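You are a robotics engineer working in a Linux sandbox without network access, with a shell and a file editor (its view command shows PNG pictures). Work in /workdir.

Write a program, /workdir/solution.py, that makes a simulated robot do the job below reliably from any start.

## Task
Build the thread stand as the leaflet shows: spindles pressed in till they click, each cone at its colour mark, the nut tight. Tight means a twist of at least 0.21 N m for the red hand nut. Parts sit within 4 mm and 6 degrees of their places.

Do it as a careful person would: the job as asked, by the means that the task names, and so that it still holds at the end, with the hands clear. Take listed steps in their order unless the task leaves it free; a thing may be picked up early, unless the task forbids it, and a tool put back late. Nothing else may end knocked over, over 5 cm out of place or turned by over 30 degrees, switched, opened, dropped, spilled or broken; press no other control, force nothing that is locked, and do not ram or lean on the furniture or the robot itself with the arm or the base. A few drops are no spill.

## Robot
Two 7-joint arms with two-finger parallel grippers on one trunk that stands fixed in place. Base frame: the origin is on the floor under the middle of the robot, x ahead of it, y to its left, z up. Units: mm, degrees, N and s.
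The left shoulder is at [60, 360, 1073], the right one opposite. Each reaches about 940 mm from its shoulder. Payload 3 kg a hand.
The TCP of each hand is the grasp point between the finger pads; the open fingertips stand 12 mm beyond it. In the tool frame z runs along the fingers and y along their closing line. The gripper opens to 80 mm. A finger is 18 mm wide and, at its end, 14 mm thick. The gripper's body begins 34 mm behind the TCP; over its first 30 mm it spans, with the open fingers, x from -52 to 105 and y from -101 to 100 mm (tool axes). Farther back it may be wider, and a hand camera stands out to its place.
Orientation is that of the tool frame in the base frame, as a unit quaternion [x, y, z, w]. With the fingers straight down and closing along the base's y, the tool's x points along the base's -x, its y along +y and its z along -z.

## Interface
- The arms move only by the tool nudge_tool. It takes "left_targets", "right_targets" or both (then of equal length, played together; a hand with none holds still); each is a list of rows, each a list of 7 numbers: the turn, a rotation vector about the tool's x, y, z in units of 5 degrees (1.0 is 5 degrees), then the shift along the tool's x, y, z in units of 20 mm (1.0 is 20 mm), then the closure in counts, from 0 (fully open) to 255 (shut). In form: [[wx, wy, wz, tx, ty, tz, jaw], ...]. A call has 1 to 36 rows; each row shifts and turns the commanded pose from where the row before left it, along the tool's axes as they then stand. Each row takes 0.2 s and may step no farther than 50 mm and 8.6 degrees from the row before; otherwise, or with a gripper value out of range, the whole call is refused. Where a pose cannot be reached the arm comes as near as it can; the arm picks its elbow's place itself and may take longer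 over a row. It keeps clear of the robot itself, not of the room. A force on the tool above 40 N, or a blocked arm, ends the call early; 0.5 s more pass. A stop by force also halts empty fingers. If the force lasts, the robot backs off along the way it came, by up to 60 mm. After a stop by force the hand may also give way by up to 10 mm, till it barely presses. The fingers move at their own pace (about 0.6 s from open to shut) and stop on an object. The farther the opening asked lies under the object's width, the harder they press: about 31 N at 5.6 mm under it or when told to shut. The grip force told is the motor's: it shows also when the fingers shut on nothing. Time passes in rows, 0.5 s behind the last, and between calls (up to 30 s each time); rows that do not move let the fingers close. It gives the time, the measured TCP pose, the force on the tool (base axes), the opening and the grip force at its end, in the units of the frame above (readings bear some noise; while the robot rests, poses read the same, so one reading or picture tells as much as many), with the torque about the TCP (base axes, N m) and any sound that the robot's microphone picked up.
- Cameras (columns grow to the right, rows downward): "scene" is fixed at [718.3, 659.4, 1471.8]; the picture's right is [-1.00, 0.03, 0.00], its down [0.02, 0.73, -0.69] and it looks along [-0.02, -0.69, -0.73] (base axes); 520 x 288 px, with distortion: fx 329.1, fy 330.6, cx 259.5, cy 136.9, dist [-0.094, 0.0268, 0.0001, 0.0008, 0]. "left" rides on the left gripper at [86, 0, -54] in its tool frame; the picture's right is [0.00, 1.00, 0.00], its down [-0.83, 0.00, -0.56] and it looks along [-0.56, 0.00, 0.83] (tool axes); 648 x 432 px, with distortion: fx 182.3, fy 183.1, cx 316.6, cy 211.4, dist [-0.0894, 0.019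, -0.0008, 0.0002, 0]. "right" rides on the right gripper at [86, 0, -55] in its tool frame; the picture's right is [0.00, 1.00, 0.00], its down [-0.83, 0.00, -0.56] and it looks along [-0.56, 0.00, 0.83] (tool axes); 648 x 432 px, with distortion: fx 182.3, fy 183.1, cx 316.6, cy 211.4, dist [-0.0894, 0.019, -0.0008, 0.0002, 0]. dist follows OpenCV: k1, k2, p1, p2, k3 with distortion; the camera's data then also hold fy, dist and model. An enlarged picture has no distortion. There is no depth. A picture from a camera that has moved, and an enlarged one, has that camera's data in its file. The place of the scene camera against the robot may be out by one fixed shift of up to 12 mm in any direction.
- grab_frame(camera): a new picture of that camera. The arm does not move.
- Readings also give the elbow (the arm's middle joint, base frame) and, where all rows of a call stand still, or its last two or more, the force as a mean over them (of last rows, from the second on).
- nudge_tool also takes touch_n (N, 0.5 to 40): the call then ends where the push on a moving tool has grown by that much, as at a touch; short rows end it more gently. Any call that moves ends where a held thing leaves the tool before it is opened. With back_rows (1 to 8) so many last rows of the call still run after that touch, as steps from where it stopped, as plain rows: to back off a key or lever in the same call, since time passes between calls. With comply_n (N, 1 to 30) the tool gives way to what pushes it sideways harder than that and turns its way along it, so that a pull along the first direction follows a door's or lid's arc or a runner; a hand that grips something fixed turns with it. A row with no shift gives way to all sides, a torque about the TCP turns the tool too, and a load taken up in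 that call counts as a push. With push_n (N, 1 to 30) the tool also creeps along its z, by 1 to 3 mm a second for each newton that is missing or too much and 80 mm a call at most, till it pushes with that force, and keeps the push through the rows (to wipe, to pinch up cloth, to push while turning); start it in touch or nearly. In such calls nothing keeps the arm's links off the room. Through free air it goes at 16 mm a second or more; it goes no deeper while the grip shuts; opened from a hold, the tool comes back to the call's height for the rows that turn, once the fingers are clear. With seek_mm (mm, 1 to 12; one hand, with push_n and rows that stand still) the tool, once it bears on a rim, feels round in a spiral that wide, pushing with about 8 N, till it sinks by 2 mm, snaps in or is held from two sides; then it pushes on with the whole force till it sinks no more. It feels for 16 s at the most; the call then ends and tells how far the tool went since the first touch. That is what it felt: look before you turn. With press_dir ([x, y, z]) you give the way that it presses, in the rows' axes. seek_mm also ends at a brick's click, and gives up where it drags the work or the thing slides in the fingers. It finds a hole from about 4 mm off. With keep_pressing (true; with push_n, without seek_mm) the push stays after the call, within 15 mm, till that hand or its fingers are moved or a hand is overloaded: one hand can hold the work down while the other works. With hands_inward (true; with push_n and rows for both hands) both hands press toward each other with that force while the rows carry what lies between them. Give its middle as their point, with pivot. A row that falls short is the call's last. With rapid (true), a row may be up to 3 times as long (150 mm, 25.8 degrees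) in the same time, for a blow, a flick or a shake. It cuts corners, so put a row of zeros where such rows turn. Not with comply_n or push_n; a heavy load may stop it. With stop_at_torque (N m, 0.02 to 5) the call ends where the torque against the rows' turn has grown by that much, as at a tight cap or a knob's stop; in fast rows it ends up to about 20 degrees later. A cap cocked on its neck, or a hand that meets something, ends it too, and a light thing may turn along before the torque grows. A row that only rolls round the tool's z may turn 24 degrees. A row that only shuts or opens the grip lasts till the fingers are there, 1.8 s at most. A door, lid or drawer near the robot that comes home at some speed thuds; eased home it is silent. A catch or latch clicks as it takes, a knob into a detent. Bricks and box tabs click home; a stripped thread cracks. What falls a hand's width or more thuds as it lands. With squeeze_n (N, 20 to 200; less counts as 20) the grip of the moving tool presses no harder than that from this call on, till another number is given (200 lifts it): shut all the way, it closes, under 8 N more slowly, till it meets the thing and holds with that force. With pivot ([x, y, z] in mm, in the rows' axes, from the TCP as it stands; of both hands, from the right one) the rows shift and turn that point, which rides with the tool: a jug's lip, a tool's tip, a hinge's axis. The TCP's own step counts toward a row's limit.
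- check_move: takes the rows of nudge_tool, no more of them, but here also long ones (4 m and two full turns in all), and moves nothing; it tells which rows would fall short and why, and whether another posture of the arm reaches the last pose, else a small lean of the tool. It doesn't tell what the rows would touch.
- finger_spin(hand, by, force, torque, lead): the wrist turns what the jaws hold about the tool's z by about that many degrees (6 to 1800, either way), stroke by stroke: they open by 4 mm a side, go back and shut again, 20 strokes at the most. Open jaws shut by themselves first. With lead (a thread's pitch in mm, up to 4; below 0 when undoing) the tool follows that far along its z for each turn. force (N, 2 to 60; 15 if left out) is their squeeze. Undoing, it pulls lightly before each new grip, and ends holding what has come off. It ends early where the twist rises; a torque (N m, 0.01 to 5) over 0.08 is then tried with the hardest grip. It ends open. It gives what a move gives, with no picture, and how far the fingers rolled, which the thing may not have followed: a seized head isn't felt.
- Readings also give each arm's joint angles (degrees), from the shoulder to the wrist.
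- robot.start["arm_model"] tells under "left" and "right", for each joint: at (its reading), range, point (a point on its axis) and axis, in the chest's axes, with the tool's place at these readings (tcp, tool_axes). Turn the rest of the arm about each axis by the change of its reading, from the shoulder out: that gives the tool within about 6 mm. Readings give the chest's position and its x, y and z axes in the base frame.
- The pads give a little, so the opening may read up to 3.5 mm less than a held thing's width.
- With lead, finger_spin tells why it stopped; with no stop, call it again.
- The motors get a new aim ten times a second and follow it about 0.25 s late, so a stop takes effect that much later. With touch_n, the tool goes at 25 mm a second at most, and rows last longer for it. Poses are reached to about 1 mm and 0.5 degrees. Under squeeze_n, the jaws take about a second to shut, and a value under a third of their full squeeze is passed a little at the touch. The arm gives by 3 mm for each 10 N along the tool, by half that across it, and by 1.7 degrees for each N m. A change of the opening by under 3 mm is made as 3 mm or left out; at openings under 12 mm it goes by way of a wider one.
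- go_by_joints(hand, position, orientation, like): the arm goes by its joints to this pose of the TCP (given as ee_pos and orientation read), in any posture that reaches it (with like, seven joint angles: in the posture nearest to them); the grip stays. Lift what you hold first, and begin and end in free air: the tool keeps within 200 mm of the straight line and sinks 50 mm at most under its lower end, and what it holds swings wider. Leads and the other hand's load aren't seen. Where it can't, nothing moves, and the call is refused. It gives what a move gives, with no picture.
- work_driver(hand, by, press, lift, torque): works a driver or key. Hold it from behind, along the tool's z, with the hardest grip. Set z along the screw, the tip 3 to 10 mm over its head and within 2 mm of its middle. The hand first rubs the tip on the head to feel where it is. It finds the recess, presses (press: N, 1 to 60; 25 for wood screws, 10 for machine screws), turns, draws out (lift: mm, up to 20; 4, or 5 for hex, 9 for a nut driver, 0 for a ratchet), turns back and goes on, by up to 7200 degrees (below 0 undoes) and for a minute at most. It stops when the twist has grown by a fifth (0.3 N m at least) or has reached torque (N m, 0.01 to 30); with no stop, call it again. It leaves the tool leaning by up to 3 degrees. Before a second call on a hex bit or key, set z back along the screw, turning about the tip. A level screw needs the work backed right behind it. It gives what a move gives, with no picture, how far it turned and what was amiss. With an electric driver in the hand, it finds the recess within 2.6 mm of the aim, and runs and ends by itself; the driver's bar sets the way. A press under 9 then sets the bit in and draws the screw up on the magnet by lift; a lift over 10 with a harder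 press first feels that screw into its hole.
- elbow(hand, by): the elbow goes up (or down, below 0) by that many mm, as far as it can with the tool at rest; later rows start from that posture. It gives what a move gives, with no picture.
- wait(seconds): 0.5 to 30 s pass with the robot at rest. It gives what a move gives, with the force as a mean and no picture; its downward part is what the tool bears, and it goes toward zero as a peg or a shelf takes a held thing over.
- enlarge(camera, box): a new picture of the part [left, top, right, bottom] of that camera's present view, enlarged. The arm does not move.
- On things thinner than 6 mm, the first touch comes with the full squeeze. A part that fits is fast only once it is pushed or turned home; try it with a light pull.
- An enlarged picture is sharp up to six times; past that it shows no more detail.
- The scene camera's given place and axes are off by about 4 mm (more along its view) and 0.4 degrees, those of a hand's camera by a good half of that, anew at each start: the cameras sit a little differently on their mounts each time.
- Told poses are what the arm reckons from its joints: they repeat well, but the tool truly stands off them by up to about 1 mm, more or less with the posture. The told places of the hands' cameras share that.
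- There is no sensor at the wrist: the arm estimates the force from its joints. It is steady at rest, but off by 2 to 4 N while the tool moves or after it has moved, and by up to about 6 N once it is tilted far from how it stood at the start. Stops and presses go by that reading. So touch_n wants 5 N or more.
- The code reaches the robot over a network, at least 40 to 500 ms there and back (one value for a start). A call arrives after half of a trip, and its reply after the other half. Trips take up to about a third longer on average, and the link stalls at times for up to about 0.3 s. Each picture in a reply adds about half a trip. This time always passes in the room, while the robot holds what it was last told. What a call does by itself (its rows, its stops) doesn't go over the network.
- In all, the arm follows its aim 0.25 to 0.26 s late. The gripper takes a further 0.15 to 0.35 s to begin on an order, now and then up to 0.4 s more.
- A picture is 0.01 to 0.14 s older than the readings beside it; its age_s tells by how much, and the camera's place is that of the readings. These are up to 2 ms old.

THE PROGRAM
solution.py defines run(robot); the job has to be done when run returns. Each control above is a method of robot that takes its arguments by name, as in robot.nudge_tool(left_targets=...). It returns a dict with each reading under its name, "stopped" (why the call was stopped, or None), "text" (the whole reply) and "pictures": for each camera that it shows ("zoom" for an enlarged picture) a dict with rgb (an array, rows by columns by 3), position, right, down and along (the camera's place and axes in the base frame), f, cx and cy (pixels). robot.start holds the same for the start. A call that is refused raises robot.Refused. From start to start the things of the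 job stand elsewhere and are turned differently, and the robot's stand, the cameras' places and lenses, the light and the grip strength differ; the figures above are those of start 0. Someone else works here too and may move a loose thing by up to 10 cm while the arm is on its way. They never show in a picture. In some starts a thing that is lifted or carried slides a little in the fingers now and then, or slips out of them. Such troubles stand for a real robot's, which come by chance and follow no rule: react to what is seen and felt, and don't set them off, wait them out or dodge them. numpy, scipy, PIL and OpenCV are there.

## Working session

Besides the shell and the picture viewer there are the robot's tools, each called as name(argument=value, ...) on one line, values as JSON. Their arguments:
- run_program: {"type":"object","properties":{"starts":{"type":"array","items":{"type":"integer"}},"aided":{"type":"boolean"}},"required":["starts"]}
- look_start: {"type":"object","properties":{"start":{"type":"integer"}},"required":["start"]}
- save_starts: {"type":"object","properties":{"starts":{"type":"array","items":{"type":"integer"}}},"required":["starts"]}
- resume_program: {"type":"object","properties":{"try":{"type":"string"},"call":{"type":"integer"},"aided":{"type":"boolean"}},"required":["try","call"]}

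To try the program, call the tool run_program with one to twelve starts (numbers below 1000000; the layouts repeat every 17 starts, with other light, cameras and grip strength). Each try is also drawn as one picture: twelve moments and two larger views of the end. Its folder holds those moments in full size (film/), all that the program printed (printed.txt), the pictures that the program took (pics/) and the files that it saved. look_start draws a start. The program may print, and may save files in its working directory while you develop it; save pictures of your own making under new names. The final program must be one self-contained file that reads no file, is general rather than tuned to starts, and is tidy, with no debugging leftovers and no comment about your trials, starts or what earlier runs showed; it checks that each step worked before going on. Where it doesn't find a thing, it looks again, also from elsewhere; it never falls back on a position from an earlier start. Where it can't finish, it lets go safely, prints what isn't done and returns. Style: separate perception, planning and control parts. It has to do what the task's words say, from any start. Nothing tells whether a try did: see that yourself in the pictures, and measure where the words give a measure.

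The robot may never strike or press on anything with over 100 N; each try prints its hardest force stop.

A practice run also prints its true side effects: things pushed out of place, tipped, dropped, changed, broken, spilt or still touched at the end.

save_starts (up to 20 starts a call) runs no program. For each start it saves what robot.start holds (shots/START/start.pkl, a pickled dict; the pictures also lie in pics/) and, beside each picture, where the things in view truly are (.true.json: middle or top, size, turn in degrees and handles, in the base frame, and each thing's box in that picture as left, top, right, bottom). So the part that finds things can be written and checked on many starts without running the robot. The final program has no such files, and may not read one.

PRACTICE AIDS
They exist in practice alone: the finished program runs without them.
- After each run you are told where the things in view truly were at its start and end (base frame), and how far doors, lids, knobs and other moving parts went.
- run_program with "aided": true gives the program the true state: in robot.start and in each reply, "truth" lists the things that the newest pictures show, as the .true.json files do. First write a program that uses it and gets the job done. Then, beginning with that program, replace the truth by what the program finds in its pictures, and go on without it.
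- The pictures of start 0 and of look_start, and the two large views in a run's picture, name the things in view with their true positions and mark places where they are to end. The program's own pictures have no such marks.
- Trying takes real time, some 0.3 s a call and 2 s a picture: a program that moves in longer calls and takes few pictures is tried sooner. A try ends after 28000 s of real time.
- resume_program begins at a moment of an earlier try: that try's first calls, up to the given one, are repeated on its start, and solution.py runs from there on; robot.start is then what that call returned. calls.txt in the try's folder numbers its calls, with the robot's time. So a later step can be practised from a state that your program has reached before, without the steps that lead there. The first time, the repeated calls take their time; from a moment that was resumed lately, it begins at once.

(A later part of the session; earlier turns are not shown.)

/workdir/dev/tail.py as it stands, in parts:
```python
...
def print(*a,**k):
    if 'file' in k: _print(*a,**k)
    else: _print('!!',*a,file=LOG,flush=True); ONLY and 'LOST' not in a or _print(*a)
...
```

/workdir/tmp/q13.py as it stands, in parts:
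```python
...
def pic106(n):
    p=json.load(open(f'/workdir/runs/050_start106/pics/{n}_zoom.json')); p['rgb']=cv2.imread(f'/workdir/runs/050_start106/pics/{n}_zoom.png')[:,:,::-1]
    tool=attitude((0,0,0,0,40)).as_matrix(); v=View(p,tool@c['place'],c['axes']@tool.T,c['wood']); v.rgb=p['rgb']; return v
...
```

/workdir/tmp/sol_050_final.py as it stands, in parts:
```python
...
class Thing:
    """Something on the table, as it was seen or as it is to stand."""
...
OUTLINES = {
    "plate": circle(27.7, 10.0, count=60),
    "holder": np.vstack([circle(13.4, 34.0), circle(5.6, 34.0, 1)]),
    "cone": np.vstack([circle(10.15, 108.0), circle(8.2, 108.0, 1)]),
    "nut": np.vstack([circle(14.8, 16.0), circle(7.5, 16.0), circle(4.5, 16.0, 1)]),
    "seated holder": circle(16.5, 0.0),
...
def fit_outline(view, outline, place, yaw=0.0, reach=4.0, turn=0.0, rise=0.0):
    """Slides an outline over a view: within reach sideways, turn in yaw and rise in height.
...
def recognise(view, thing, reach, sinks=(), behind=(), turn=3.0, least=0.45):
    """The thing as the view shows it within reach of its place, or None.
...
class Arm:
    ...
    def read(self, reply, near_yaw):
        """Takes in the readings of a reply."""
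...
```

```bash
cd /workdir; sed -n 1,330p src/c_plan.py
```

```text
# ================================================================== planning
@dataclass(frozen=True)
class Handling:
    """How a kind of part is taken. A hold is the TCP's distance behind its axis and above its foot."""
    width: float
    opening: float
    holds: tuple
    leans: tuple = (20, 25, 30, 35, 40)
    faces: tuple = ()


HANDLING = {
    "spindle": Handling(10, 24, ((0, 76), (0, 88)), (25, 30, 35, 40, 50)),
    "plate": Handling(56, 69, ((1, 16.5), (4, 16.5))),
    "holder": Handling(29.5, 44, ((0, 26), (4, 26))),
    "cone": Handling(40, 56, ((0, 88), (0, 98))),
    "mast": Handling(16, 32, ((0, 168),), (40, 45), (0, 90, 180, 270)),
    "bar": Handling(22, 38, ((0, 17), (20, 17), (40, 17)), (20, 30, 35, 40), (90, 270)),
    "nut": Handling(30, 44, ((1, 17),), (30, 35, 40)),
}

# A fallen part is taken this far from its foot, by a hand that leans back and then tips it up.
RIGHTING_HOLDS = {"spindle": 72.0, "holder": 20.0, "cone": 80.0, "mast": 135.0}
RIGHTING_LEAN = -24.0


def sag(kind):
    """How far a part may slide down in the fingers and still be held."""
    return 30.0 if HEIGHT[kind] > 50 else 4.0


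def headroom(balls, obstacles, margins):
    """How far each set of balls (x, y, z, radius) must rise to clear the obstacles by each margin."""
    need, lowest = np.zeros((len(margins), len(balls))), balls[..., 2] - balls[..., 3]
    rows, columns = np.nonzero(lowest < obstacles[:, 6].max() + max(margins))
    balls, lowest = balls[rows, columns], lowest[rows, columns]
    for prism in obstacles:
        low = np.flatnonzero(lowest < prism[6] + max(margins))
        distance = np.maximum(side_distance(balls[low], prism), 0)
        for lifts, margin in zip(need, margins):
            slack = (balls[low, 3] + margin) ** 2 - distance ** 2
            over = low[slack > 0]
            np.maximum.at(lifts, rows[over], prism[6] + np.sqrt(slack[slack > 0]) - balls[over, 2])
    return need


def hand_balls(opening):
    """The hand as points and balls (x, y, z, radius) in the tool frame."""
    balls = [(90, 0, -66, 20), (66, 0, -75, 8), (54, 0, -80, 8), (42, 0, -85, 8),
             (0, 0, -135, 46), (0, 0, -170, 50), (0, 0, -207, 55)]
    for z, x, part, side in itertools.product(range(12, -31, -7), (-9, 0, 9), (0, 0.5, 1), (1, -1)):
        balls.append((x, side * (opening / 2 + part * np.interp(z, (-23, -6), (26, 14.5))), z, 0))
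    for z, y in itertools.product((-36, -46, -58, -72, -88, -106), np.linspace(-101, 101, 31)):
        half = np.interp(z, (-106, -36), (31, 18.5))
        balls += [(x, y, z, 0) for x in np.linspace(-half, half, 6 if z == -36 else 2)]
    balls += [(*corner, 0) for corner in itertools.product(
        (-28, -40, -52), (-16, -8, 0, 8, 16), (-46, -58, -70, -82))]
    return np.array(balls, float)


class Linkage:
    """The kinematics of one arm, for telling beforehand what it can reach."""

    def __init__(self, start, side, pose):
        model, chest = start["arm_model"][side], np.array(start["chest axes"], float)
        self.joints = np.array(model["point"]) @ chest + start["chest position"]
        self.axes = np.array(model["axis"]) @ chest
        self.rest, self.rest_pose = np.array(model["at"], float), pose
        self.low, self.high = np.array(model["range"], float).T

    def azimuth(self, poses):
        return bearing(poses[..., :3] - self.joints[0])

    def forward(self, angles):
        """Joint places, joint axes, TCP and tool axes for rows of joint angles."""
        turn, shift = np.tile(np.eye(3), (len(angles), 1, 1)), np.zeros((len(angles), 3))
        joints, axes = [], []
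        for joint, axis, change in zip(self.joints, self.axes, np.radians(angles - self.rest).T):
            joints.append(turn @ joint + shift)
            axes.append(turn @ axis)
            turn = turn @ Rotation.from_rotvec(np.outer(change, axis)).as_matrix()
            shift = joints[-1] - turn @ joint
        return (np.stack(joints, 1), np.stack(axes, 1), turn @ self.rest_pose[:3] + shift,
                turn @ attitude(self.rest_pose).as_matrix())

    def solve(self, poses):
        """For each pose, with the elbow up: the strain of the posture (inf out of reach), its angles."""
        swing = self.azimuth(poses) - self.azimuth(self.rest_pose)
        angles = np.tile([0.0, 35.0, 0.0, 85.0, 0.0, 35.0, 0.0], (len(poses), 1))
        angles[:, 0] = self.rest[0] + self.axes[0, 2] * swing
        angles[:, 6] = self.rest[6] + self.axes[6, 2] * (poses[:, 3] - self.rest_pose[3] - swing)
        wanted, elbow_up = attitude(poses).as_matrix(), 0.02 * np.eye(7)[[2] * len(poses), None]
        low, high = self.low + (5, 5, 5, 32, 5, 5, 5), self.high - 5
        for _ in range(30):
            stiffness = np.where((angles < low) | (angles > high), 0.3, 1e-3)
            angles = np.clip(angles, low, high)
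            joints, axes, tcp, tool = self.forward(angles)
            twist = Rotation.from_matrix(wanted @ tool.swapaxes(1, 2)).as_rotvec()
            miss = np.c_[(poses[:, :3] - tcp) / 300, twist, -0.02 * np.radians(angles[:, 2])]
            slopes = np.concatenate([np.cross(axes, tcp[:, None] - joints) / 300, axes], 2)
            slopes = np.concatenate([slopes, elbow_up.swapaxes(1, 2)], 2)
            step = np.linalg.solve(slopes @ slopes.swapaxes(1, 2) + stiffness[:, None] * np.eye(7),
                                   slopes @ miss[..., None])[..., 0]
            angles = angles + np.clip(np.degrees(step), -20, 20)
        room = np.minimum(angles - low, high - angles)
        strain = 0.3 * np.maximum((12, 12, 12, 22, 12, 12, 12) - room, 0).sum(1)
        strain += 0.05 * np.abs(angles[:, 2]) + 0.15 * np.maximum(5 - angles[:, 1], 0)
        return np.where(np.abs(miss[:, :6]).max(1) < 0.004, strain, np.inf), angles

    def body(self, poses, angles, opening):
        """The hand, wrist and forearm at each pose, as balls in the base frame."""
        hand, joints = hand_balls(opening), self.forward(angles)[0]
        places = hand[:, :3] @ attitude(poses).as_matrix().swapaxes(1, 2) + poses[:, None, :3]
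        forearm = np.stack([joints[:, 5] + t * (joints[:, 3] - joints[:, 5])
                            for t in (0, 0.25, 0.5)], 1)
        radii = np.tile(np.r_[hand[:, 3], 70, 70, 60], (len(poses), 1))
        return np.dstack([np.concatenate([places, forearm], 1), radii])


@dataclass(frozen=True)
class Grip:
    """One way of holding a part: the hand, its lean, and where the TCP is on the part."""
    side: str
    lean: float
    behind: float
    above: float

    def pose(self, place, yaw):
        return np.r_[place + self.above * UP - self.behind * heading(yaw), yaw, self.lean]

    def place(self, pose):
        return pose[:3] - self.above * UP + self.behind * heading(pose[3])


def hand_yaws(linkage, thing, faces):
    """The yaws at which a hand may hold a thing by these faces, or by any side if it has none."""
    if faces:
        return [thing.yaw + face + turn for face in faces
                for turn in (-720, -360, 0, 360) if abs(thing.yaw + face + turn) < 330]
    azimuth = linkage.azimuth(thing.place)
    return [thing.yaw + 5.0 * (round((azimuth - thing.yaw) / 5) + step) for step in range(-16, 17)]


def rate_poses(linkage, poses, opening, obstacles, rise):
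    """The cost of being at each pose and rising from there, and how much higher the hand has room."""
    cost, angles = linkage.solve(poses)
    usable, lift = np.isfinite(cost), np.full(len(poses), np.inf)
    if usable.any():
        poses = poses[usable]
        tight, roomy, wide = headroom(linkage.body(poses, angles[usable], opening), obstacles, (3.5, 7, 14))
        cost[usable] = (np.maximum(cost[usable], linkage.solve(shifted(poses, rise * UP))[0])
                        + 0.12 * tight + 2.0 * (roomy > tight + 4) + 1.0 * (wide > tight + 11)
                        + 0.015 * np.abs(poses[:, 3] - linkage.azimuth(poses))
                        + 0.04 * np.maximum(np.abs(poses[:, 1] - linkage.joints[0, 1]) - 540, 0))
        lift[usable] = tight
    return cost, lift


def rate_grips(linkage, side, thing, obstacles, rise, drop=0.0, handling=None, next_yaw=None):
    """The best way for each grip to be at a thing and rise from there: grip -> (cost, pose).

    Where the hand finds no room, it may stay up to drop mm higher. A wide turn to next_yaw costs extra.
    """
    handling, best = handling or HANDLING[thing.kind], {}
    options = [(Grip(side, lean, *hold), yaw) for lean in handling.leans
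               for hold in handling.holds for yaw in hand_yaws(linkage, thing, handling.faces)]
    poses = np.array([grip.pose(thing.place, yaw) for grip, yaw in options])
    costs, lifts = rate_poses(linkage, poses, handling.opening, obstacles, rise)
    if next_yaw is not None:
        costs += 6.0 * (np.abs(poses[:, 3] - next_yaw) > WIDE_TURN)
    for (grip, _), pose, cost, lift in zip(options, poses, costs, lifts):
        cost += 0.1 * abs(grip.behind) + 0.5 * handling.holds.index((grip.behind, grip.above))
        if lift <= drop and cost < best.get(grip, (np.inf,))[0]:
            best[grip] = (cost, shifted(pose, lift * UP))
    return best


@dataclass
class Goal:
    """Where a part is to stand, and how it gets there.

    Its foot meets the stand at the height mouth, the guide is what to sight before that,
    and the part may be let go up to drop mm above its seat.
    """
    thing: Thing
    mouth: float
    guide: Thing = None
    drop: float = 0.0


@dataclass
class Transfer:
    """The plan for moving a thing: the hand's poses for taking it and for letting it go."""
    thing: Thing
    goal: Goal
    grip: Grip
    pick: np.ndarray
    release: np.ndarray
    opening: float = 0.0


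class Scene:
    """What is known to lie about, and what has been fitted to the base."""

    def __init__(self):
        self.base = self.rack = self.leaflet = None
        self.loose, self.fallen, self.fitted, self.doubted, self.holes, self.marks = [], [], [], [], [], {}

    def parts(self, kind, colour=""):
        return [thing for thing in self.loose if (thing.kind, thing.colour) == (kind, colour)]

    def lacks(self, kind, colour):
        known = sum((thing.part, thing.colour) == (kind, colour) for thing in self.things())
        return known < (1 if colour else COUNT[kind])

    def is_complete(self):
        return not any(self.lacks(kind, colour) for kind in COUNT
                       for colour in (COLOURS if kind == "cone" else ("",)))

    def still_to_fit(self):
        fitted = [thing.kind for thing in self.fitted]
        counts = {kind: count - fitted.count(kind) for kind, count in COUNT.items()}
        return [f"{count} {kind}{'s' * (count > 1)}" for kind, count in counts.items() if count]

    def things(self):
        return [*filter(None, (self.base, self.rack, self.leaflet)), *self.fitted, *self.loose, *self.fallen]

    def landmarks(self, kind, colour):
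        """All that is known to be in sight, with the colour mark that looks like such a part."""
        station = self.marks[colour or ("red" if kind == "nut" else "white")]
        return [*self.things(), Thing("mark", self.base.point(MARK_X, station, BASE_TOP), self.base.yaw)]

    def dropped(self, kind, colour):
        return [thing for thing in self.fallen if (thing.part, thing.colour) == (kind, colour)]

    def without(self, things):
        others = copy.copy(self)
        others.loose, others.fallen = ([thing for thing in group if thing not in things]
                                       for group in (self.loose, self.fallen))
        return others

    def obstacles(self, without=None):
        return prisms([thing for thing in self.things() if thing is not without])

    def ground(self, without=None):
        """The obstacles and the table, for a hand that may go down till it touches them."""
        table = (700, 0, 0, 900, 900, 0, TABLE)
        return np.vstack([self.obstacles(without), table]) - (0, 0, 0, 0, 0, 0, 3)

    def hole_of(self, thing):
        """The hole of the rack that a rod stands or leans in, if any."""
        return next((hole for hole in self.holes if hole.kind == thing.kind
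                     and apart(hole.place, thing.place) < 0.16 * HEIGHT[thing.kind]), None)

    def footing(self, thing):
        """The height at which a dropped thing rests, if it is upright."""
        return TABLE + RACK_FLOOR if self.hole_of(thing) else floor(thing.place, self.obstacles(thing))

    def bed(self, thing):
        """Gives a fallen part the height and slope at which it rests on what lies under it."""
        if thing.kind.startswith("tumbled"):
            return thing
        spans, slopes = np.linspace(-0.45, 0.45, 31) * HEIGHT[thing.part], np.linspace(-0.6, 0.6, 25)
        points = thing.place + np.outer(spans, heading(thing.yaw))
        middles = (floor(points, self.obstacles(thing)) - np.outer(slopes, spans)).max(1)
        best = (middles + np.abs(slopes)).argmin()
        thing.place[2], thing.slope = middles[best], slopes[best]
        return thing

    def doubt(self, thing):
        """Forgets a part that was not to be had as it seemed to stand; it may have tumbled."""
        self.loose = [other for other in self.loose if other is not thing]
        self.doubted.append(thing)

    def believes(self, thing):
        """Whether what a wide view takes for an upright part can be trusted to be one."""
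        if thing.kind == "spindle":
            return not self.rack or self.hole_of(thing)
        props = prisms([other for other in self.things() if other.kind in ("base", "rack", "bar")])
        if thing.kind == "plate" and any(side_distance(thing.place, prism) < 29 for prism in props):
            return False
        return thing.kind not in TILTS or all(apart(other.place, thing.place) > 12
                                              for other in self.doubted + self.fallen
                                              if other.part == thing.kind)

    def notice(self, found, view, area):
        """Takes in what a view shows. A part found in a new place replaces one that it misses."""
        confirmed = []
        for thing in filter(self.believes, found):
            known = [other for other in self.parts(thing.kind, thing.colour)
                     if apart(other.place, thing.place) < 20]
            if known:
                known[0].place = thing.place
                known[0].yaw = thing.yaw if thing.kind == "bar" else known[0].yaw
            else:
                self.loose.append(thing)
            confirmed += known or [thing]
        for thing in confirmed:
            kin = [other for other in self.loose + self.fitted if other.name == thing.name]
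            missed = [other for other in self.parts(thing.kind, thing.colour)
                      if other not in confirmed and within(other.place, area)
                      and view.shows(other.point(z=HEIGHT[other.kind]))]
            if missed and len(kin) > (1 if thing.colour else COUNT[thing.kind]):
                self.loose.remove(missed[0])

    def set_rack(self, rack, parts):
        self.rack, self.holes = rack, copy.deepcopy(parts)
        self.loose = [thing for thing in self.loose if thing.kind != "spindle"] + parts

    def move_base(self, base, marks):
        """Notes where the base is; what is fitted to it goes along."""
        if self.base and apart(base.place, self.base.place) < 3 and abs(base.yaw - self.base.yaw) < 1:
            return
        for thing in self.fitted:
            thing.place = base.point(*turned(thing.place - self.base.place, -self.base.yaw))
            thing.yaw += base.yaw - self.base.yaw
        self.base, self.marks = base, self.marks or marks

    def goal(self, kind, station, colour=""):
        """Where a part belongs on the stand."""
        def on_base(kind, z, colour=""):
            return Thing(kind, self.base.point(ROW_X, station, z), self.base.yaw, colour)

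        if kind == "spindle":
            return Goal(on_base(kind, SPINDLE_LOOSE), TABLE + BOSS_TOP, on_base("boss", 0))
        if kind == "mast":
            return Goal(on_base(kind, MAST_HOME), TABLE + SOCKET_TOP, on_base("socket", 0))
        if kind in ("bar", "nut"):
            seat = MAST_HOME + BAR_SEAT + (HEIGHT["bar"] if kind == "nut" else 0)
            return Goal(on_base(kind, seat), TABLE + MAST_HOME + HEIGHT["mast"],
```

```bash
cd /workdir; sed -n 330,641p src/c_plan.py
```

```text
            return Goal(on_base(kind, seat), TABLE + MAST_HOME + HEIGHT["mast"],
                        on_base("mast", MAST_HOME), 8.0 if kind == "nut" else 0.0)
        seat = BOSS_TOP + (0 if kind == "plate" else HEIGHT["plate"])
        return Goal(on_base(kind, seat, colour), TABLE + SPINDLE_HOME + HEIGHT["spindle"],
                    on_base("spindle", SPINDLE_HOME), 20.0 if kind == "cone" else 55.0)

    def resting_places(self, kind, area=(570, 750, -200, 201)):
        """Goals where a part can be left for a new grip, roomiest first."""
        if kind == "spindle":
            goals = [self.goal(kind, station) for station in sorted(STATIONS, key=abs)]
            return [goal for goal in goals if all(apart(goal.thing.place, thing.place) > 10
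                                                  for thing in self.fitted + self.loose)]
        spots = self.free_spots(area, HANDLING[kind].width / 2 + 6)
        return [Goal(Thing(kind, spot), TABLE) for spot in spots]

    def free_spots(self, area, least_room):
        """Places on the bare table, roomiest first."""
        spots = level_grid(area, TABLE, 10.0).reshape(-1, 3)
        room = np.min([side_distance(spots, prism) for prism in self.obstacles()], 0)
        merit, found = np.minimum(room, 65 + least_room) - 0.04 * np.abs(spots[:, 1]), []
        merit[room < least_room] = -np.inf
        while len(found) < 12 and np.isfinite(merit.max()):
            found.append(spots[merit.argmax()])
            merit[np.linalg.norm(spots - found[-1], axis=1) < 40] = -np.inf
        return found


def plan_transfer(scene, linkages, things, goal):
    """The easiest way to take one of the things to the goal with one hand, or None."""
    best, least = None, np.inf
    for side, linkage in linkages.items():
        releases = rate_grips(linkage, side, goal.thing, scene.obstacles(),
                              goal.mouth - goal.thing.place[2] + 15 + sag(goal.thing.kind), goal.drop)
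        for thing in things if releases else ():
            _, easiest = min(releases.values(), key=lambda way: way[0])
            picks = rate_grips(linkage, side, thing, scene.obstacles(thing), 70, next_yaw=easiest[3])
            for grip in [grip for grip in picks if grip in releases]:
                if picks[grip][0] + releases[grip][0] < least:
                    least = picks[grip][0] + releases[grip][0]
                    best = Transfer(thing, goal, grip, picks[grip][1], releases[grip][1])
    return best


def plan_next(scene, linkages, things, goal):
    """A transfer to the goal, or else to a place from which a second one gets there."""
    transfer = things and plan_transfer(scene, linkages, things, goal)
    for rest in () if transfer or not things else scene.resting_places(goal.thing.kind):
        if plan_transfer(scene, linkages, [rest.thing], goal):
            transfer = plan_transfer(scene, linkages, things, rest)
            if transfer:
                break
    return transfer


def righting_pick(scene, linkage, thing):
    """The cost and pose for taking a fallen part so that the hand can tip it upright."""
    s = RIGHTING_HOLDS[thing.part]
    place = thing.point(s - HEIGHT[thing.part] / 2, 0.0, max(radius_at(thing.part, s), LOWEST_TCP))
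    poses = np.array([(*place, yaw, RIGHTING_LEAN) for yaw in hand_yaws(linkage, thing, (0,))])
    costs, lifts = rate_poses(linkage, poses, HANDLING[thing.part].opening, scene.ground(thing), 100)
    costs[(lifts > 2) | (abs(thing.slope) > 0.01)] = np.inf
    return costs.min(), poses[costs.argmin()]


def plan_righting(scene, linkages, thing):
    """A transfer that stands a fallen part up at a resting place, or None."""
    kind, best, least = thing.part, None, 14.0
    usual, obstacles = HANDLING[kind], scene.ground(thing)
    steep = Handling(usual.width, usual.opening, ((0, RIGHTING_HOLDS[kind]),),
                     (RIGHTING_LEAN + 90 + TAPERS[kind][1],), usual.faces)
    goals = scene.resting_places(kind, SPARE_AREA)
    for side, linkage in linkages.items():
        pick_cost, pick = righting_pick(scene, linkage, thing)
        for goal in goals if pick_cost < least else ():
            releases = rate_grips(linkage, side, goal.thing, obstacles, 60, 22 * (kind == "holder"), steep)
            for grip, (cost, release) in releases.items():
                cost += pick_cost + 0.01 * abs(release[3] - pick[3])
                if cost < least:
                    best, least = Transfer(thing, goal, grip, pick, release, usual.opening), cost
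    return best


def can_swing(scene, thing, pivot, angle):
    """Whether a fallen part has room to turn about a point."""
    outline = thing.place + turned(underside(thing.kind), thing.yaw) - pivot
    points = np.vstack([pivot + turned(outline, angle * part) for part in (0.35, 0.7, 1.0)])
    upper_end = thing.point(HEIGHT[thing.part] / 2 * np.sign(thing.slope))
    return floor(points, scene.obstacles(thing)).max() < upper_end[2] + 4


def fetching_picks(scene, linkage, side, thing):
    """Ways to take a fallen part as it lies, easiest first: (cost, grip, pose, opening, face).

    The hand may stand askew, as the part turns into line when the fingers close.
    A holder is short enough to be taken by its ends, too.
    """
    kind, obstacles, found = thing.part, scene.ground(), []
    skews = (0, 20, -20, 38, -38, 52, -52) + (90,) * (kind == "holder")
    alongs = (0,) if kind == "holder" else (0, 0.22, -0.22, 0.4, -0.4)
    for skew, along, spare in itertools.product(skews, alongs, (32, 18, 10)):
        slant, radius = np.radians(abs(skew)), radius_at(kind, HEIGHT[kind] * (0.5 + along))
        opening = spare + (HEIGHT[kind] if skew == 90 else 2 * radius / np.cos(slant) + 18 * np.tan(slant))
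        height = max(radius + 5, LOWEST_TCP)
        place = thing.point(along * HEIGHT[kind], 0.0, height)
        if opening > 80 or (skew % 90 and not can_swing(scene, thing, place, skew)):
            continue
        poses = np.array([(*place, yaw, lean) for lean in (0, 15, 30, 45)
                          for yaw in hand_yaws(linkage, thing, (skew, 180 + skew))])
        for pose, cost, lift in zip(poses, *rate_poses(linkage, poses, opening, obstacles, 100)):
            face = 180 * (abs(wrap(pose[3] - thing.yaw - skew)) > 90) + 90 * (skew == 90)
            grip = Grip(side, pose[4], along * HEIGHT[kind] * (1 if face else -1), height)
            if lift <= 2 and cost < 14:
                cost += 0.07 * abs(skew) + 4 * abs(along) - 0.1 * spare
                found.append((cost, grip, pose, opening, face))
    return sorted(found, key=lambda way: way[0])


def plan_fetch(scene, linkages, thing):
    """A transfer that lays a fallen part down where it can be stood up, or None."""
    ways = sorted((way for side, linkage in linkages.items()
                   for way in fetching_picks(scene, linkage, side, thing)[:6]), key=lambda way: way[0])
    others = scene.without([thing])
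    spots = others.free_spots((560, 760, -400, 401), TAPERS[thing.part][0] + 12) if ways else ()
    yaws = sorted(range(-135, 181, 45), key=lambda yaw: abs(wrap(yaw - thing.yaw)))
    for yaw, spot in itertools.product(yaws, spots):
        laid = Thing(thing.kind, spot, yaw, thing.colour)
        outline = spot + turned(underside(thing.kind), yaw)
        if (min(side_distance(outline, prism).min() for prism in others.obstacles()) < 12
                or outline[:, 0].min() < WORK_AREA[0] + 15
                or min(righting_pick(others, linkage, laid)[0] for linkage in linkages.values()) > 6
                or not plan_righting(others, linkages, laid)):
            continue
        for _, grip, pick, opening, face in ways:
            same = Handling(0, HANDLING[thing.part].opening + 10, ((grip.behind, grip.above),),
                            (grip.lean,), (face,))
            releases = rate_grips(linkages[grip.side], grip.side, laid, others.obstacles(), 100, 0, same)
            release = releases.get(grip)
            if release and release[0] < 8 and abs(release[1][3] - pick[3]) < 200:
                return Transfer(thing, Goal(laid, TABLE), grip, pick, release[1], opening)
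    return None


def plan_tipping(scene, linkages, thing):
    """A transfer that lets a tumbled part come to rest on the free table, or None.

    One that stands on its rim or on its head is tipped over on the way.
    """
    usual, half, tip = HANDLING[thing.part], HEIGHT[thing.kind] / 2, 50 * (thing.tilt > 70)
    faces = (0, 180, 15, 165, 195, 345) if 40 < thing.tilt < 140 else ()
    leans, ground = (-20, 0, 15) if tip else (0, 15, 30, 45), scene.ground(thing)
    taking = Handling(usual.width, usual.opening, ((0, half + 3),), leans, faces)
    picks = [way for side, linkage in linkages.items()
             for way in rate_grips(linkage, side, thing, ground, 100, 11.0, taking).items()]
    for grip, (cost, pick) in sorted(picks, key=lambda way: way[1][0]):
        putting = Handling(usual.width, usual.opening + 10, ((0, half + 3),), (grip.lean + tip,))
        for spot in scene.without([thing]).free_spots(SPARE_AREA, half + 15) if cost < 14 else ():
            laid = Thing(thing.kind, spot + (HEIGHT[thing.part] / 2 - half) * UP)
            releases = rate_grips(linkages[grip.side], grip.side, laid, ground, 100, 22.0, putting)
            for cost, release in releases.values():
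                if cost < 9 and abs(release[3] - pick[3]) < 200:
                    return Transfer(thing, Goal(laid, TABLE), grip, pick, release, usual.opening)
    return None


def plan_set_down(scene, linkage, hold):
    """A place on the free table for a held part, and the pose for leaving it there; or None."""
    for spot in scene.free_spots(SPARE_AREA, 40.0):
        poses = np.array([hold.pose(spot, linkage.azimuth(spot) + turn) for turn in (0, -30, 30)])
        costs, lifts = rate_poses(linkage, poses, 80.0, scene.ground(), 100)
        if costs.min() < 6 and lifts[costs.argmin()] < 3:
            return spot, poses[costs.argmin()]
    return None


def plan_rescue(scene, linkages, thing):
    if thing.kind.startswith("tumbled"):
        return plan_tipping(scene, linkages, thing)
    return plan_righting(scene, linkages, thing) or plan_fetch(scene, linkages, thing)


def plan_clearing(scene, linkages, thing, goal):
    """A transfer that takes away one of the neighbours which leave the hand no room at a thing, or None."""
    def gap(other):
        return side_distance(other.place, prisms([thing])[0]) - 0.5 * HEIGHT[other.kind]

    def is_free(scene):
        if thing in scene.fallen:
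            return plan_rescue(scene, linkages, thing)
        return plan_next(scene, linkages, [thing], goal)

    near = [other for other in scene.loose if other is not thing and gap(other) < 80]
    near = (sorted((other for other in near if other.kind in ("plate", "holder", "cone", "nut")), key=gap)[:4]
            + [other for other in near if other.kind == "mast"])
    if not near or not is_free(scene.without(near)):
        return None
    groups = (group for count in range(1, len(near)) for group in itertools.combinations(near, count))
    group = next((group for group in groups if is_free(scene.without(group))), near)
    for other in group:
        for rest in scene.resting_places(other.kind, SPARE_AREA):
            far_enough = apart(rest.thing.place, thing.place) > 150
            transfer = far_enough and plan_transfer(scene, linkages, [other], rest)
            cleared = scene.without(group)
            cleared.loose.append(rest.thing)
            if transfer and is_free(cleared):
                return transfer
    return None


def has_room(scene, linkage, pose, thing):
    """Whether the open hand at a pose is clear of all but the thing that it is to take."""
    body = linkage.body(pose[None], linkage.solve(pose[None])[1], HANDLING[thing.kind].opening)
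    return not headroom(body, scene.obstacles(thing), (0.5,)).any()


def overhead(place, height, yaw, lean):
    """The pose with the TCP at a height and the camera straight over a place."""
    pose = np.r_[place[:2], height, yaw, lean]
    return shifted(pose, -attitude(pose).apply(CAMERA_PLACE) * (1, 1, 0))


def plan_look(linkage, place, height):
    """The easiest pose with the camera straight over a place, or as near to that as the arm gets."""
    azimuth = linkage.azimuth(place)
    poses = np.array([overhead(place - short * heading(azimuth), height, azimuth + turn, lean)
                      for short in range(0, 201, 40)
                      for lean in (35, 25, 45, 15, 5) for turn in (0, 25, -25)])
    strain = np.maximum(linkage.solve(poses)[0], linkage.solve(shifted(poses, (1060 - height) * UP))[0] - 3)
    return poses[np.argmin(strain + 0.1 * np.arange(len(poses)) + 5 * (np.arange(len(poses)) // 15))]


def waypoints(start, stops, pace, turn_pace):
    """Poses along straight lines through the stops, with a pause before each line."""
    path = []
    for a, b in zip([start, *stops], stops):
        count = int(max(np.linalg.norm(b[:3] - a[:3]) / pace, np.hypot(*(b - a)[3:]) / turn_pace)) + 1
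        path += [a] + [a + (b - a) * (step + 1) / count for step in range(count)]


def nearest(path, pose):
    """The pose on a path that is nearest to the given one."""
    steps = np.diff(path, axis=0)
    parts = np.clip(((pose - path[:-1]) * steps).sum(1) / ((steps ** 2).sum(1) + 1e-9), 0, 1)
    feet = path[:-1] + parts[:, None] * steps
    return feet[np.linalg.norm(feet - pose, axis=1).argmin()]


def stroke_range(linkage, poses):
    """The first and last index of the longest run of poses that the arm reaches with ease."""
    easy = np.r_[False, linkage.solve(poses)[0] < 6, False]
    starts, ends = np.flatnonzero(np.diff(easy)).reshape(-1, 2).T
    return max(zip(starts, ends - 1), key=lambda run: run[1] - run[0], default=(0, 0))


def safe_height(scene, linkage, poses, opening, cargo=None, doubt=100.0, without=None, extra=()):
    """How high the TCP must be for the hand and its cargo to be clear at all these poses.

    Things on the table count wider by the doubt, as they may have been moved since they were seen.
    """
    body = linkage.body(poses, linkage.solve(poses)[1], opening)
    if cargo is not None:
        places = cargo @ attitude(poses).as_matrix().swapaxes(1, 2) + poses[:, None, :3]
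        body = np.concatenate([body, np.dstack([places, np.zeros(places.shape[:2])])], 1)
    movable = [thing for thing in scene.loose + scene.fallen
               if thing.place[2] < TABLE + 1 and thing is not without]
    obstacles = np.vstack([scene.obstacles(), prisms(extra), prisms(movable, swell=doubt)])
    return float((poses[:, 2] + headroom(body, obstacles, (12.0,))[0]).max())


def crossings(linkage, start, end, laden):
    """Ways from over one pose to over another, with what each costs in mm of height.

    A wide turn is made about a wrist that has room for it. A part may go round what is tall.
    """
    if abs(end[3] - start[3]) > WIDE_TURN:
        wrist = np.array([630.0, 0.55 * linkage.joints[0, 1], 0.0])
        turns = np.linspace(start, end, int(abs(end[3] - start[3]) / 45) + 2)[:, 3:]
        return [(0.0, [start, *((*(wrist + WRIST_TO_TCP * np.sin(np.radians(lean)) * heading(yaw)), yaw, lean)
                                for yaw, lean in turns), end])]
    ways = [(0.0, [start, end])]
    for back in (40.0, 80.0, 120.0, 160.0) if laden else ():
        corners = [shifted(pose, -back * heading(pose[3])) for pose in (start, end)]
        ways += [(15 + 5 * len(via) + 0.1 * back, [start, *via, end])
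                 for via in (corners[:1], corners[1:], corners)]
    return ways


def plan_route(scene, linkage, start, end, opening, cargo, extra):
    """Stops on the lowest way up, across and down.

    A part is carried over the stand no more than need be.
    The hand sinks as it goes across only where it could not reach over the end at its present height.
    """
    reachable = np.isfinite(linkage.solve(np.r_[end[:2], start[2], end[3:]][None])[0][0])
    level, best, least = start[2] if reachable else min(start[2], end[2]), None, np.inf
    for cost, way in crossings(linkage, start, end, cargo is not None):
        stops = np.array(way)
        stops[:, 2] = level
        path = waypoints(stops[0], stops, 12.0, 5.0)
        if cargo is not None:
            over_stand = side_distance(path[1:], prisms([scene.base])[0]) < 30
            cost += 0.5 * np.linalg.norm(np.diff(path[:, :2], axis=0), axis=1) @ over_stand
        if cost + max(level, end[2]) > least:
            continue
        height = safe_height(scene, linkage, path, opening, cargo, extra=extra)
        stops[0, 2], stops[1:, 2] = max(height, start[2]), max(height, end[2])
        if cost + stops[-1, 2] < least and (
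                best is None or linkage.solve(waypoints(stops[0], stops, 40.0, 10.0))[0].max() < 10):
            best, least = stops, cost + stops[-1, 2]
    return [*best, end]
```

```bash
cd /workdir; cat dev/st.py; cat dev/ed.py; grep -n "" runs/050_start106/calls.txt | sed -n 410,432p | cut -c1-150; ls runs/050_start106/pics | sed -n 1,400p | grep -E "^4[6-9]|^5[0-2]" | grep png | tr '\n' ' '; cat runs/052_start106/log.txt | cut -c1-260 | head -30
```

```text
import sys; _a=sys.argv; sys.argv=['x']
exec(open('/workdir/dev/vw.py').read()); sys.argv=_a
exec(''.join(open(f'/workdir/src/{n}.py').read() for n in ('c_plan','d_arm','e_job')))
def _rich(o):
    if type(o) is tuple and len(o)==3 and isinstance(o[0],str) and o[0]=='@':
        r=object.__new__(globals()[o[1]]); r.__dict__.update(_rich(o[2])); return r
    if isinstance(o,dict): return {k:_rich(v) for k,v in o.items()}
    if type(o) in(list,tuple): return type(o)(_rich(v) for v in o)
    return o
def state(run,i):
    d=_rich(pickle.load(open(f'/workdir/runs/{run}/state_{i:02d}.pkl','rb')))
    d['scene'].__dict__.setdefault('doubted',[])
    return d['scene'],{k:a[0]['linkage'] for k,a in d['arms'].items()}
def step_of(run,call):
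    s=None
    for l in open(f'/workdir/runs/{run}/log.txt'):
        if l.startswith('STEP') and int(l.split()[3])<=call: s=int(l.split()[1])
    return s
def sub(f,a,b,n=1):
    s=open(f).read(); assert s.count(a)>=1,(f,a); open(f,'w').write(s.replace(a,b) if n==0 else s.replace(a,b,n))
def cut(f,a,b,new=''):
    """replace from the start of a up to (not including) b; returns the old text"""
    s=open(f).read(); i=s.index(a); j=s.index(b,i+1) if b else len(s); open(f,'w').write(s[:i]+new+s[j:]); return s[i:j]
A,B,C,D,E,T=(*('/workdir/src/%s.py'%n for n in ('a_head','b_see','c_plan','d_arm','e_job')),'/workdir/dev/tail.py')
410:410 916.2 s nudge_tool
411:411 916.5 s grab_frame
412:412 917.3 s enlarge
413:413 918.9 s nudge_tool
414:414 920.2 s nudge_tool
415:415 924.4 s nudge_tool
416:416 926.0 s nudge_tool
417:417 928.7 s nudge_tool
418:418 936.1 s nudge_tool
419:419 936.3 s enlarge
420:420 940.7 s enlarge
421:421 941.1 s enlarge
422:422 942.4 s nudge_tool
423:423 944.3 s nudge_tool
424:424 945.7 s nudge_tool
425:425 947.0 s nudge_tool
426:426 948.5 s nudge_tool
427:427 950.1 s nudge_tool
428:428 951.5 s nudge_tool
429:429 952.8 s nudge_tool
430:430 954.2 s nudge_tool
431:431 955.5 s nudge_tool
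432:432 957.0 s nudge_tool
461_zoom.png 465_right.png 466_zoom.png 473_zoom.png 474_zoom.png 475_zoom.png 491_zoom.png 492_zoom.png 493_zoom.png 521_zoom.png 522_zoom.png 523_zoom.png pose [802.3  15.6 993.2 -10.9  39.8] 15.3 [-0.7  0.2 -1.3] .3
right_grasp_force: 36.2
right_joint angles: [24.6, 45.0, 7.3, 72.8, -49.0, 39.9, -108.4]
right_elbow: [311.0, -232.9, 1238.9]
right joints allow a turn about the tool's z of: [270.0, -100.0]
chest position: [0.3, -0.1, 1072.9]
chest axes: [[1.0, 0.0, -0.0001], [0.0, 1.0, 0.0], [0.0001, 0.0, 1.0]]
stand base [816.0, 12.0, 762.0] -101.0 0 [740.0, 784.0] in hand [  14.1   -0.9 -231.2]
black cone plate [848.0, 132.0, 777.0] -54.0 0 [772.0, 782.0] in hand [  22.9  122.9 -216.2]
cone holder [815.0, -40.0, 799.0] -144.0 0 [782.0, 816.0] in hand [  23.   -52.2 -194.2]
red thread cone [844.0, 133.0, 836.0] -97.0 0 [782.0, 890.0] in hand [  18.8  123.2 -157.2]
black cone plate [835.0, 62.0, 777.0] -61.0 0 [772.0, 782.0] in hand [  23.3   51.7 -216.2]
cone holder [801.0, -112.0, 799.0] -138.0 0 [782.0, 816.0] in hand [  22.8 -125.5 -194.2]
white thread cone [836.0, 62.0, 836.0] -105.0 0 [782.0, 890.0] in hand [  24.3   51.9 -157.2]
black cone plate [801.0, -112.0, 777.0] -116.0 0 [772.0, 782.0] in hand [  22.8 -125.5 -216.2]
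cone holder [835.0, 62.0, 799.0] -42.0 0 [782.0, 816.0] in hand [  23.3   51.7 -194.2]
blue thread cone [817.0, -40.0, 836.0] -122.0 0 [782.0, 890.0] in hand [  24.9  -51.8 -157.2]
black cone plate [815.0, -40.0, 777.0] -44.0 0 [772.0, 782.0] in hand [  23.   -52.2 -216.2]
cone holder [846.0, 133.0, 799.0] -79.0 0 [782.0, 816.0] in hand [  20.7  123.5 -194.2]
yellow thread cone [803.0, -112.0, 836.0] -84.0 0 [782.0, 890.0] in hand [  24.8 -125.2 -157.2]
square mast [809.0, 13.0, 912.0] -12.0 6 [806.0, 1019.0] in hand [  7.1  -1.3 -81.2]
{'name': 'square mast', 'centre': [809.0, 13.0, 912.0], 'size': [16.0, 16.0, 213.0], 'yaw': -12.0, 'tilt': 6, 'foot_top_z': [806.0, 1019.0]}
thread guide bar [563.0, -70.0, 746.0] -89.0 0 [740.0, 752.0] in hand [-218.8 -129.3 -247.2]
spindle [801.0, -112.0, 806.0] -119.0 1 [756.0, 856.0] in hand [  22.8 -125.5 -187.2]
```

```bash
cd /workdir; cat > tmp/q17.py <<'E'
__name__='x'
exec(open('/workdir/tmp/q13.py').read())
for n in (473,474,491,492,521,522):
    v=pic106(n)
    t=Thing('mast',np.array([0,0,-168.]))
    a=recognise(v,t,8.0,(0,12,24,36)); b=recognise(v,Thing('mast foot',t.place),6.0)
    print(n,v.focal,a and a.place,b and b.place, fit_outline(v,OUTLINES['mast foot'],t.place,0,6.0)[2])
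print(len(H))
qs=[]
for r,i,h,e,e2 in H:
    v=mk(e); t=v.thing; a=recognise(v,t,8.0,(0,12,24,36)); v2=mk(e2); q=fit_outline(v2,OUTLINES['mast foot'],v2.thing.place,0,6.0)
    qs.append((bool(a),round(q[2],2)))
print(qs)
E
python3 tmp/q17.py
```

```text
473 [623. 623.] None None 0.0
474 [1069. 1069.] None [  -5.98    3.98 -168.  ] 0.5410913109625536
491 [632.4 632.4] None None 0.0
492 [1068.1 1068.1] [  -4.66   -0.8  -190.65] [   6.35    6.55 -168.  ] 0.6282326706326672
521 [642.3 642.3] [  11.41   -1.71 -194.38] None 0.0
522 [1065.2 1065.2] None [  -5.63    6.05 -168.  ] 0.5633356987477053
69
[(True, 0.69), (True, 0.71), (True, 0.67), (True, 0.65), (True, 0.67), (True, 0.71), (True, 0.64), (True, 0.66), (True, 0.68), (True, 0.71), (True, 0.61), (True, 0.65), (True, 0.65), (True, 0.72), (True, 0.7), (True, 0.69), (True, 0.65), (True, 0.68), (True, 0.68), (True, 0.68), (True, 0.62), (True, 0.65), (True, 0.62), (True, 0.64), (True, 0.68), (True, 0.65), (True, 0.67), (True, 0.67), (True, 0.73), (True, 0.66), (True, 0.67), (True, 0.67), (True, 0.68), (True, 0.68), (True, 0.62), (True, 0.52), (True, 0.71), (True, 0.66), (True, 0.6), (True, 0.67), (True, 0.63), (True, 0.64), (True, 0.72), (True, 0.65), (True, 0.64), (True, 0.72), (True, 0.69), (True, 0.68), (True, 0.67), (True, 0.7), (True, 0.65), (True, 0.66), (True, 0.64), (True, 0.66), (True, 0.65), (True, 0.64), (True, 0.68), (True, 0.66), (True, 0.67), (True, 0.68), (True, 0.65), (True, 0.71), (True, 0.67), (True, 0.67), (True, 0.69), (True, 0.64), (True, 0.67), (True, 0.65), (True, 0.64)]
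```

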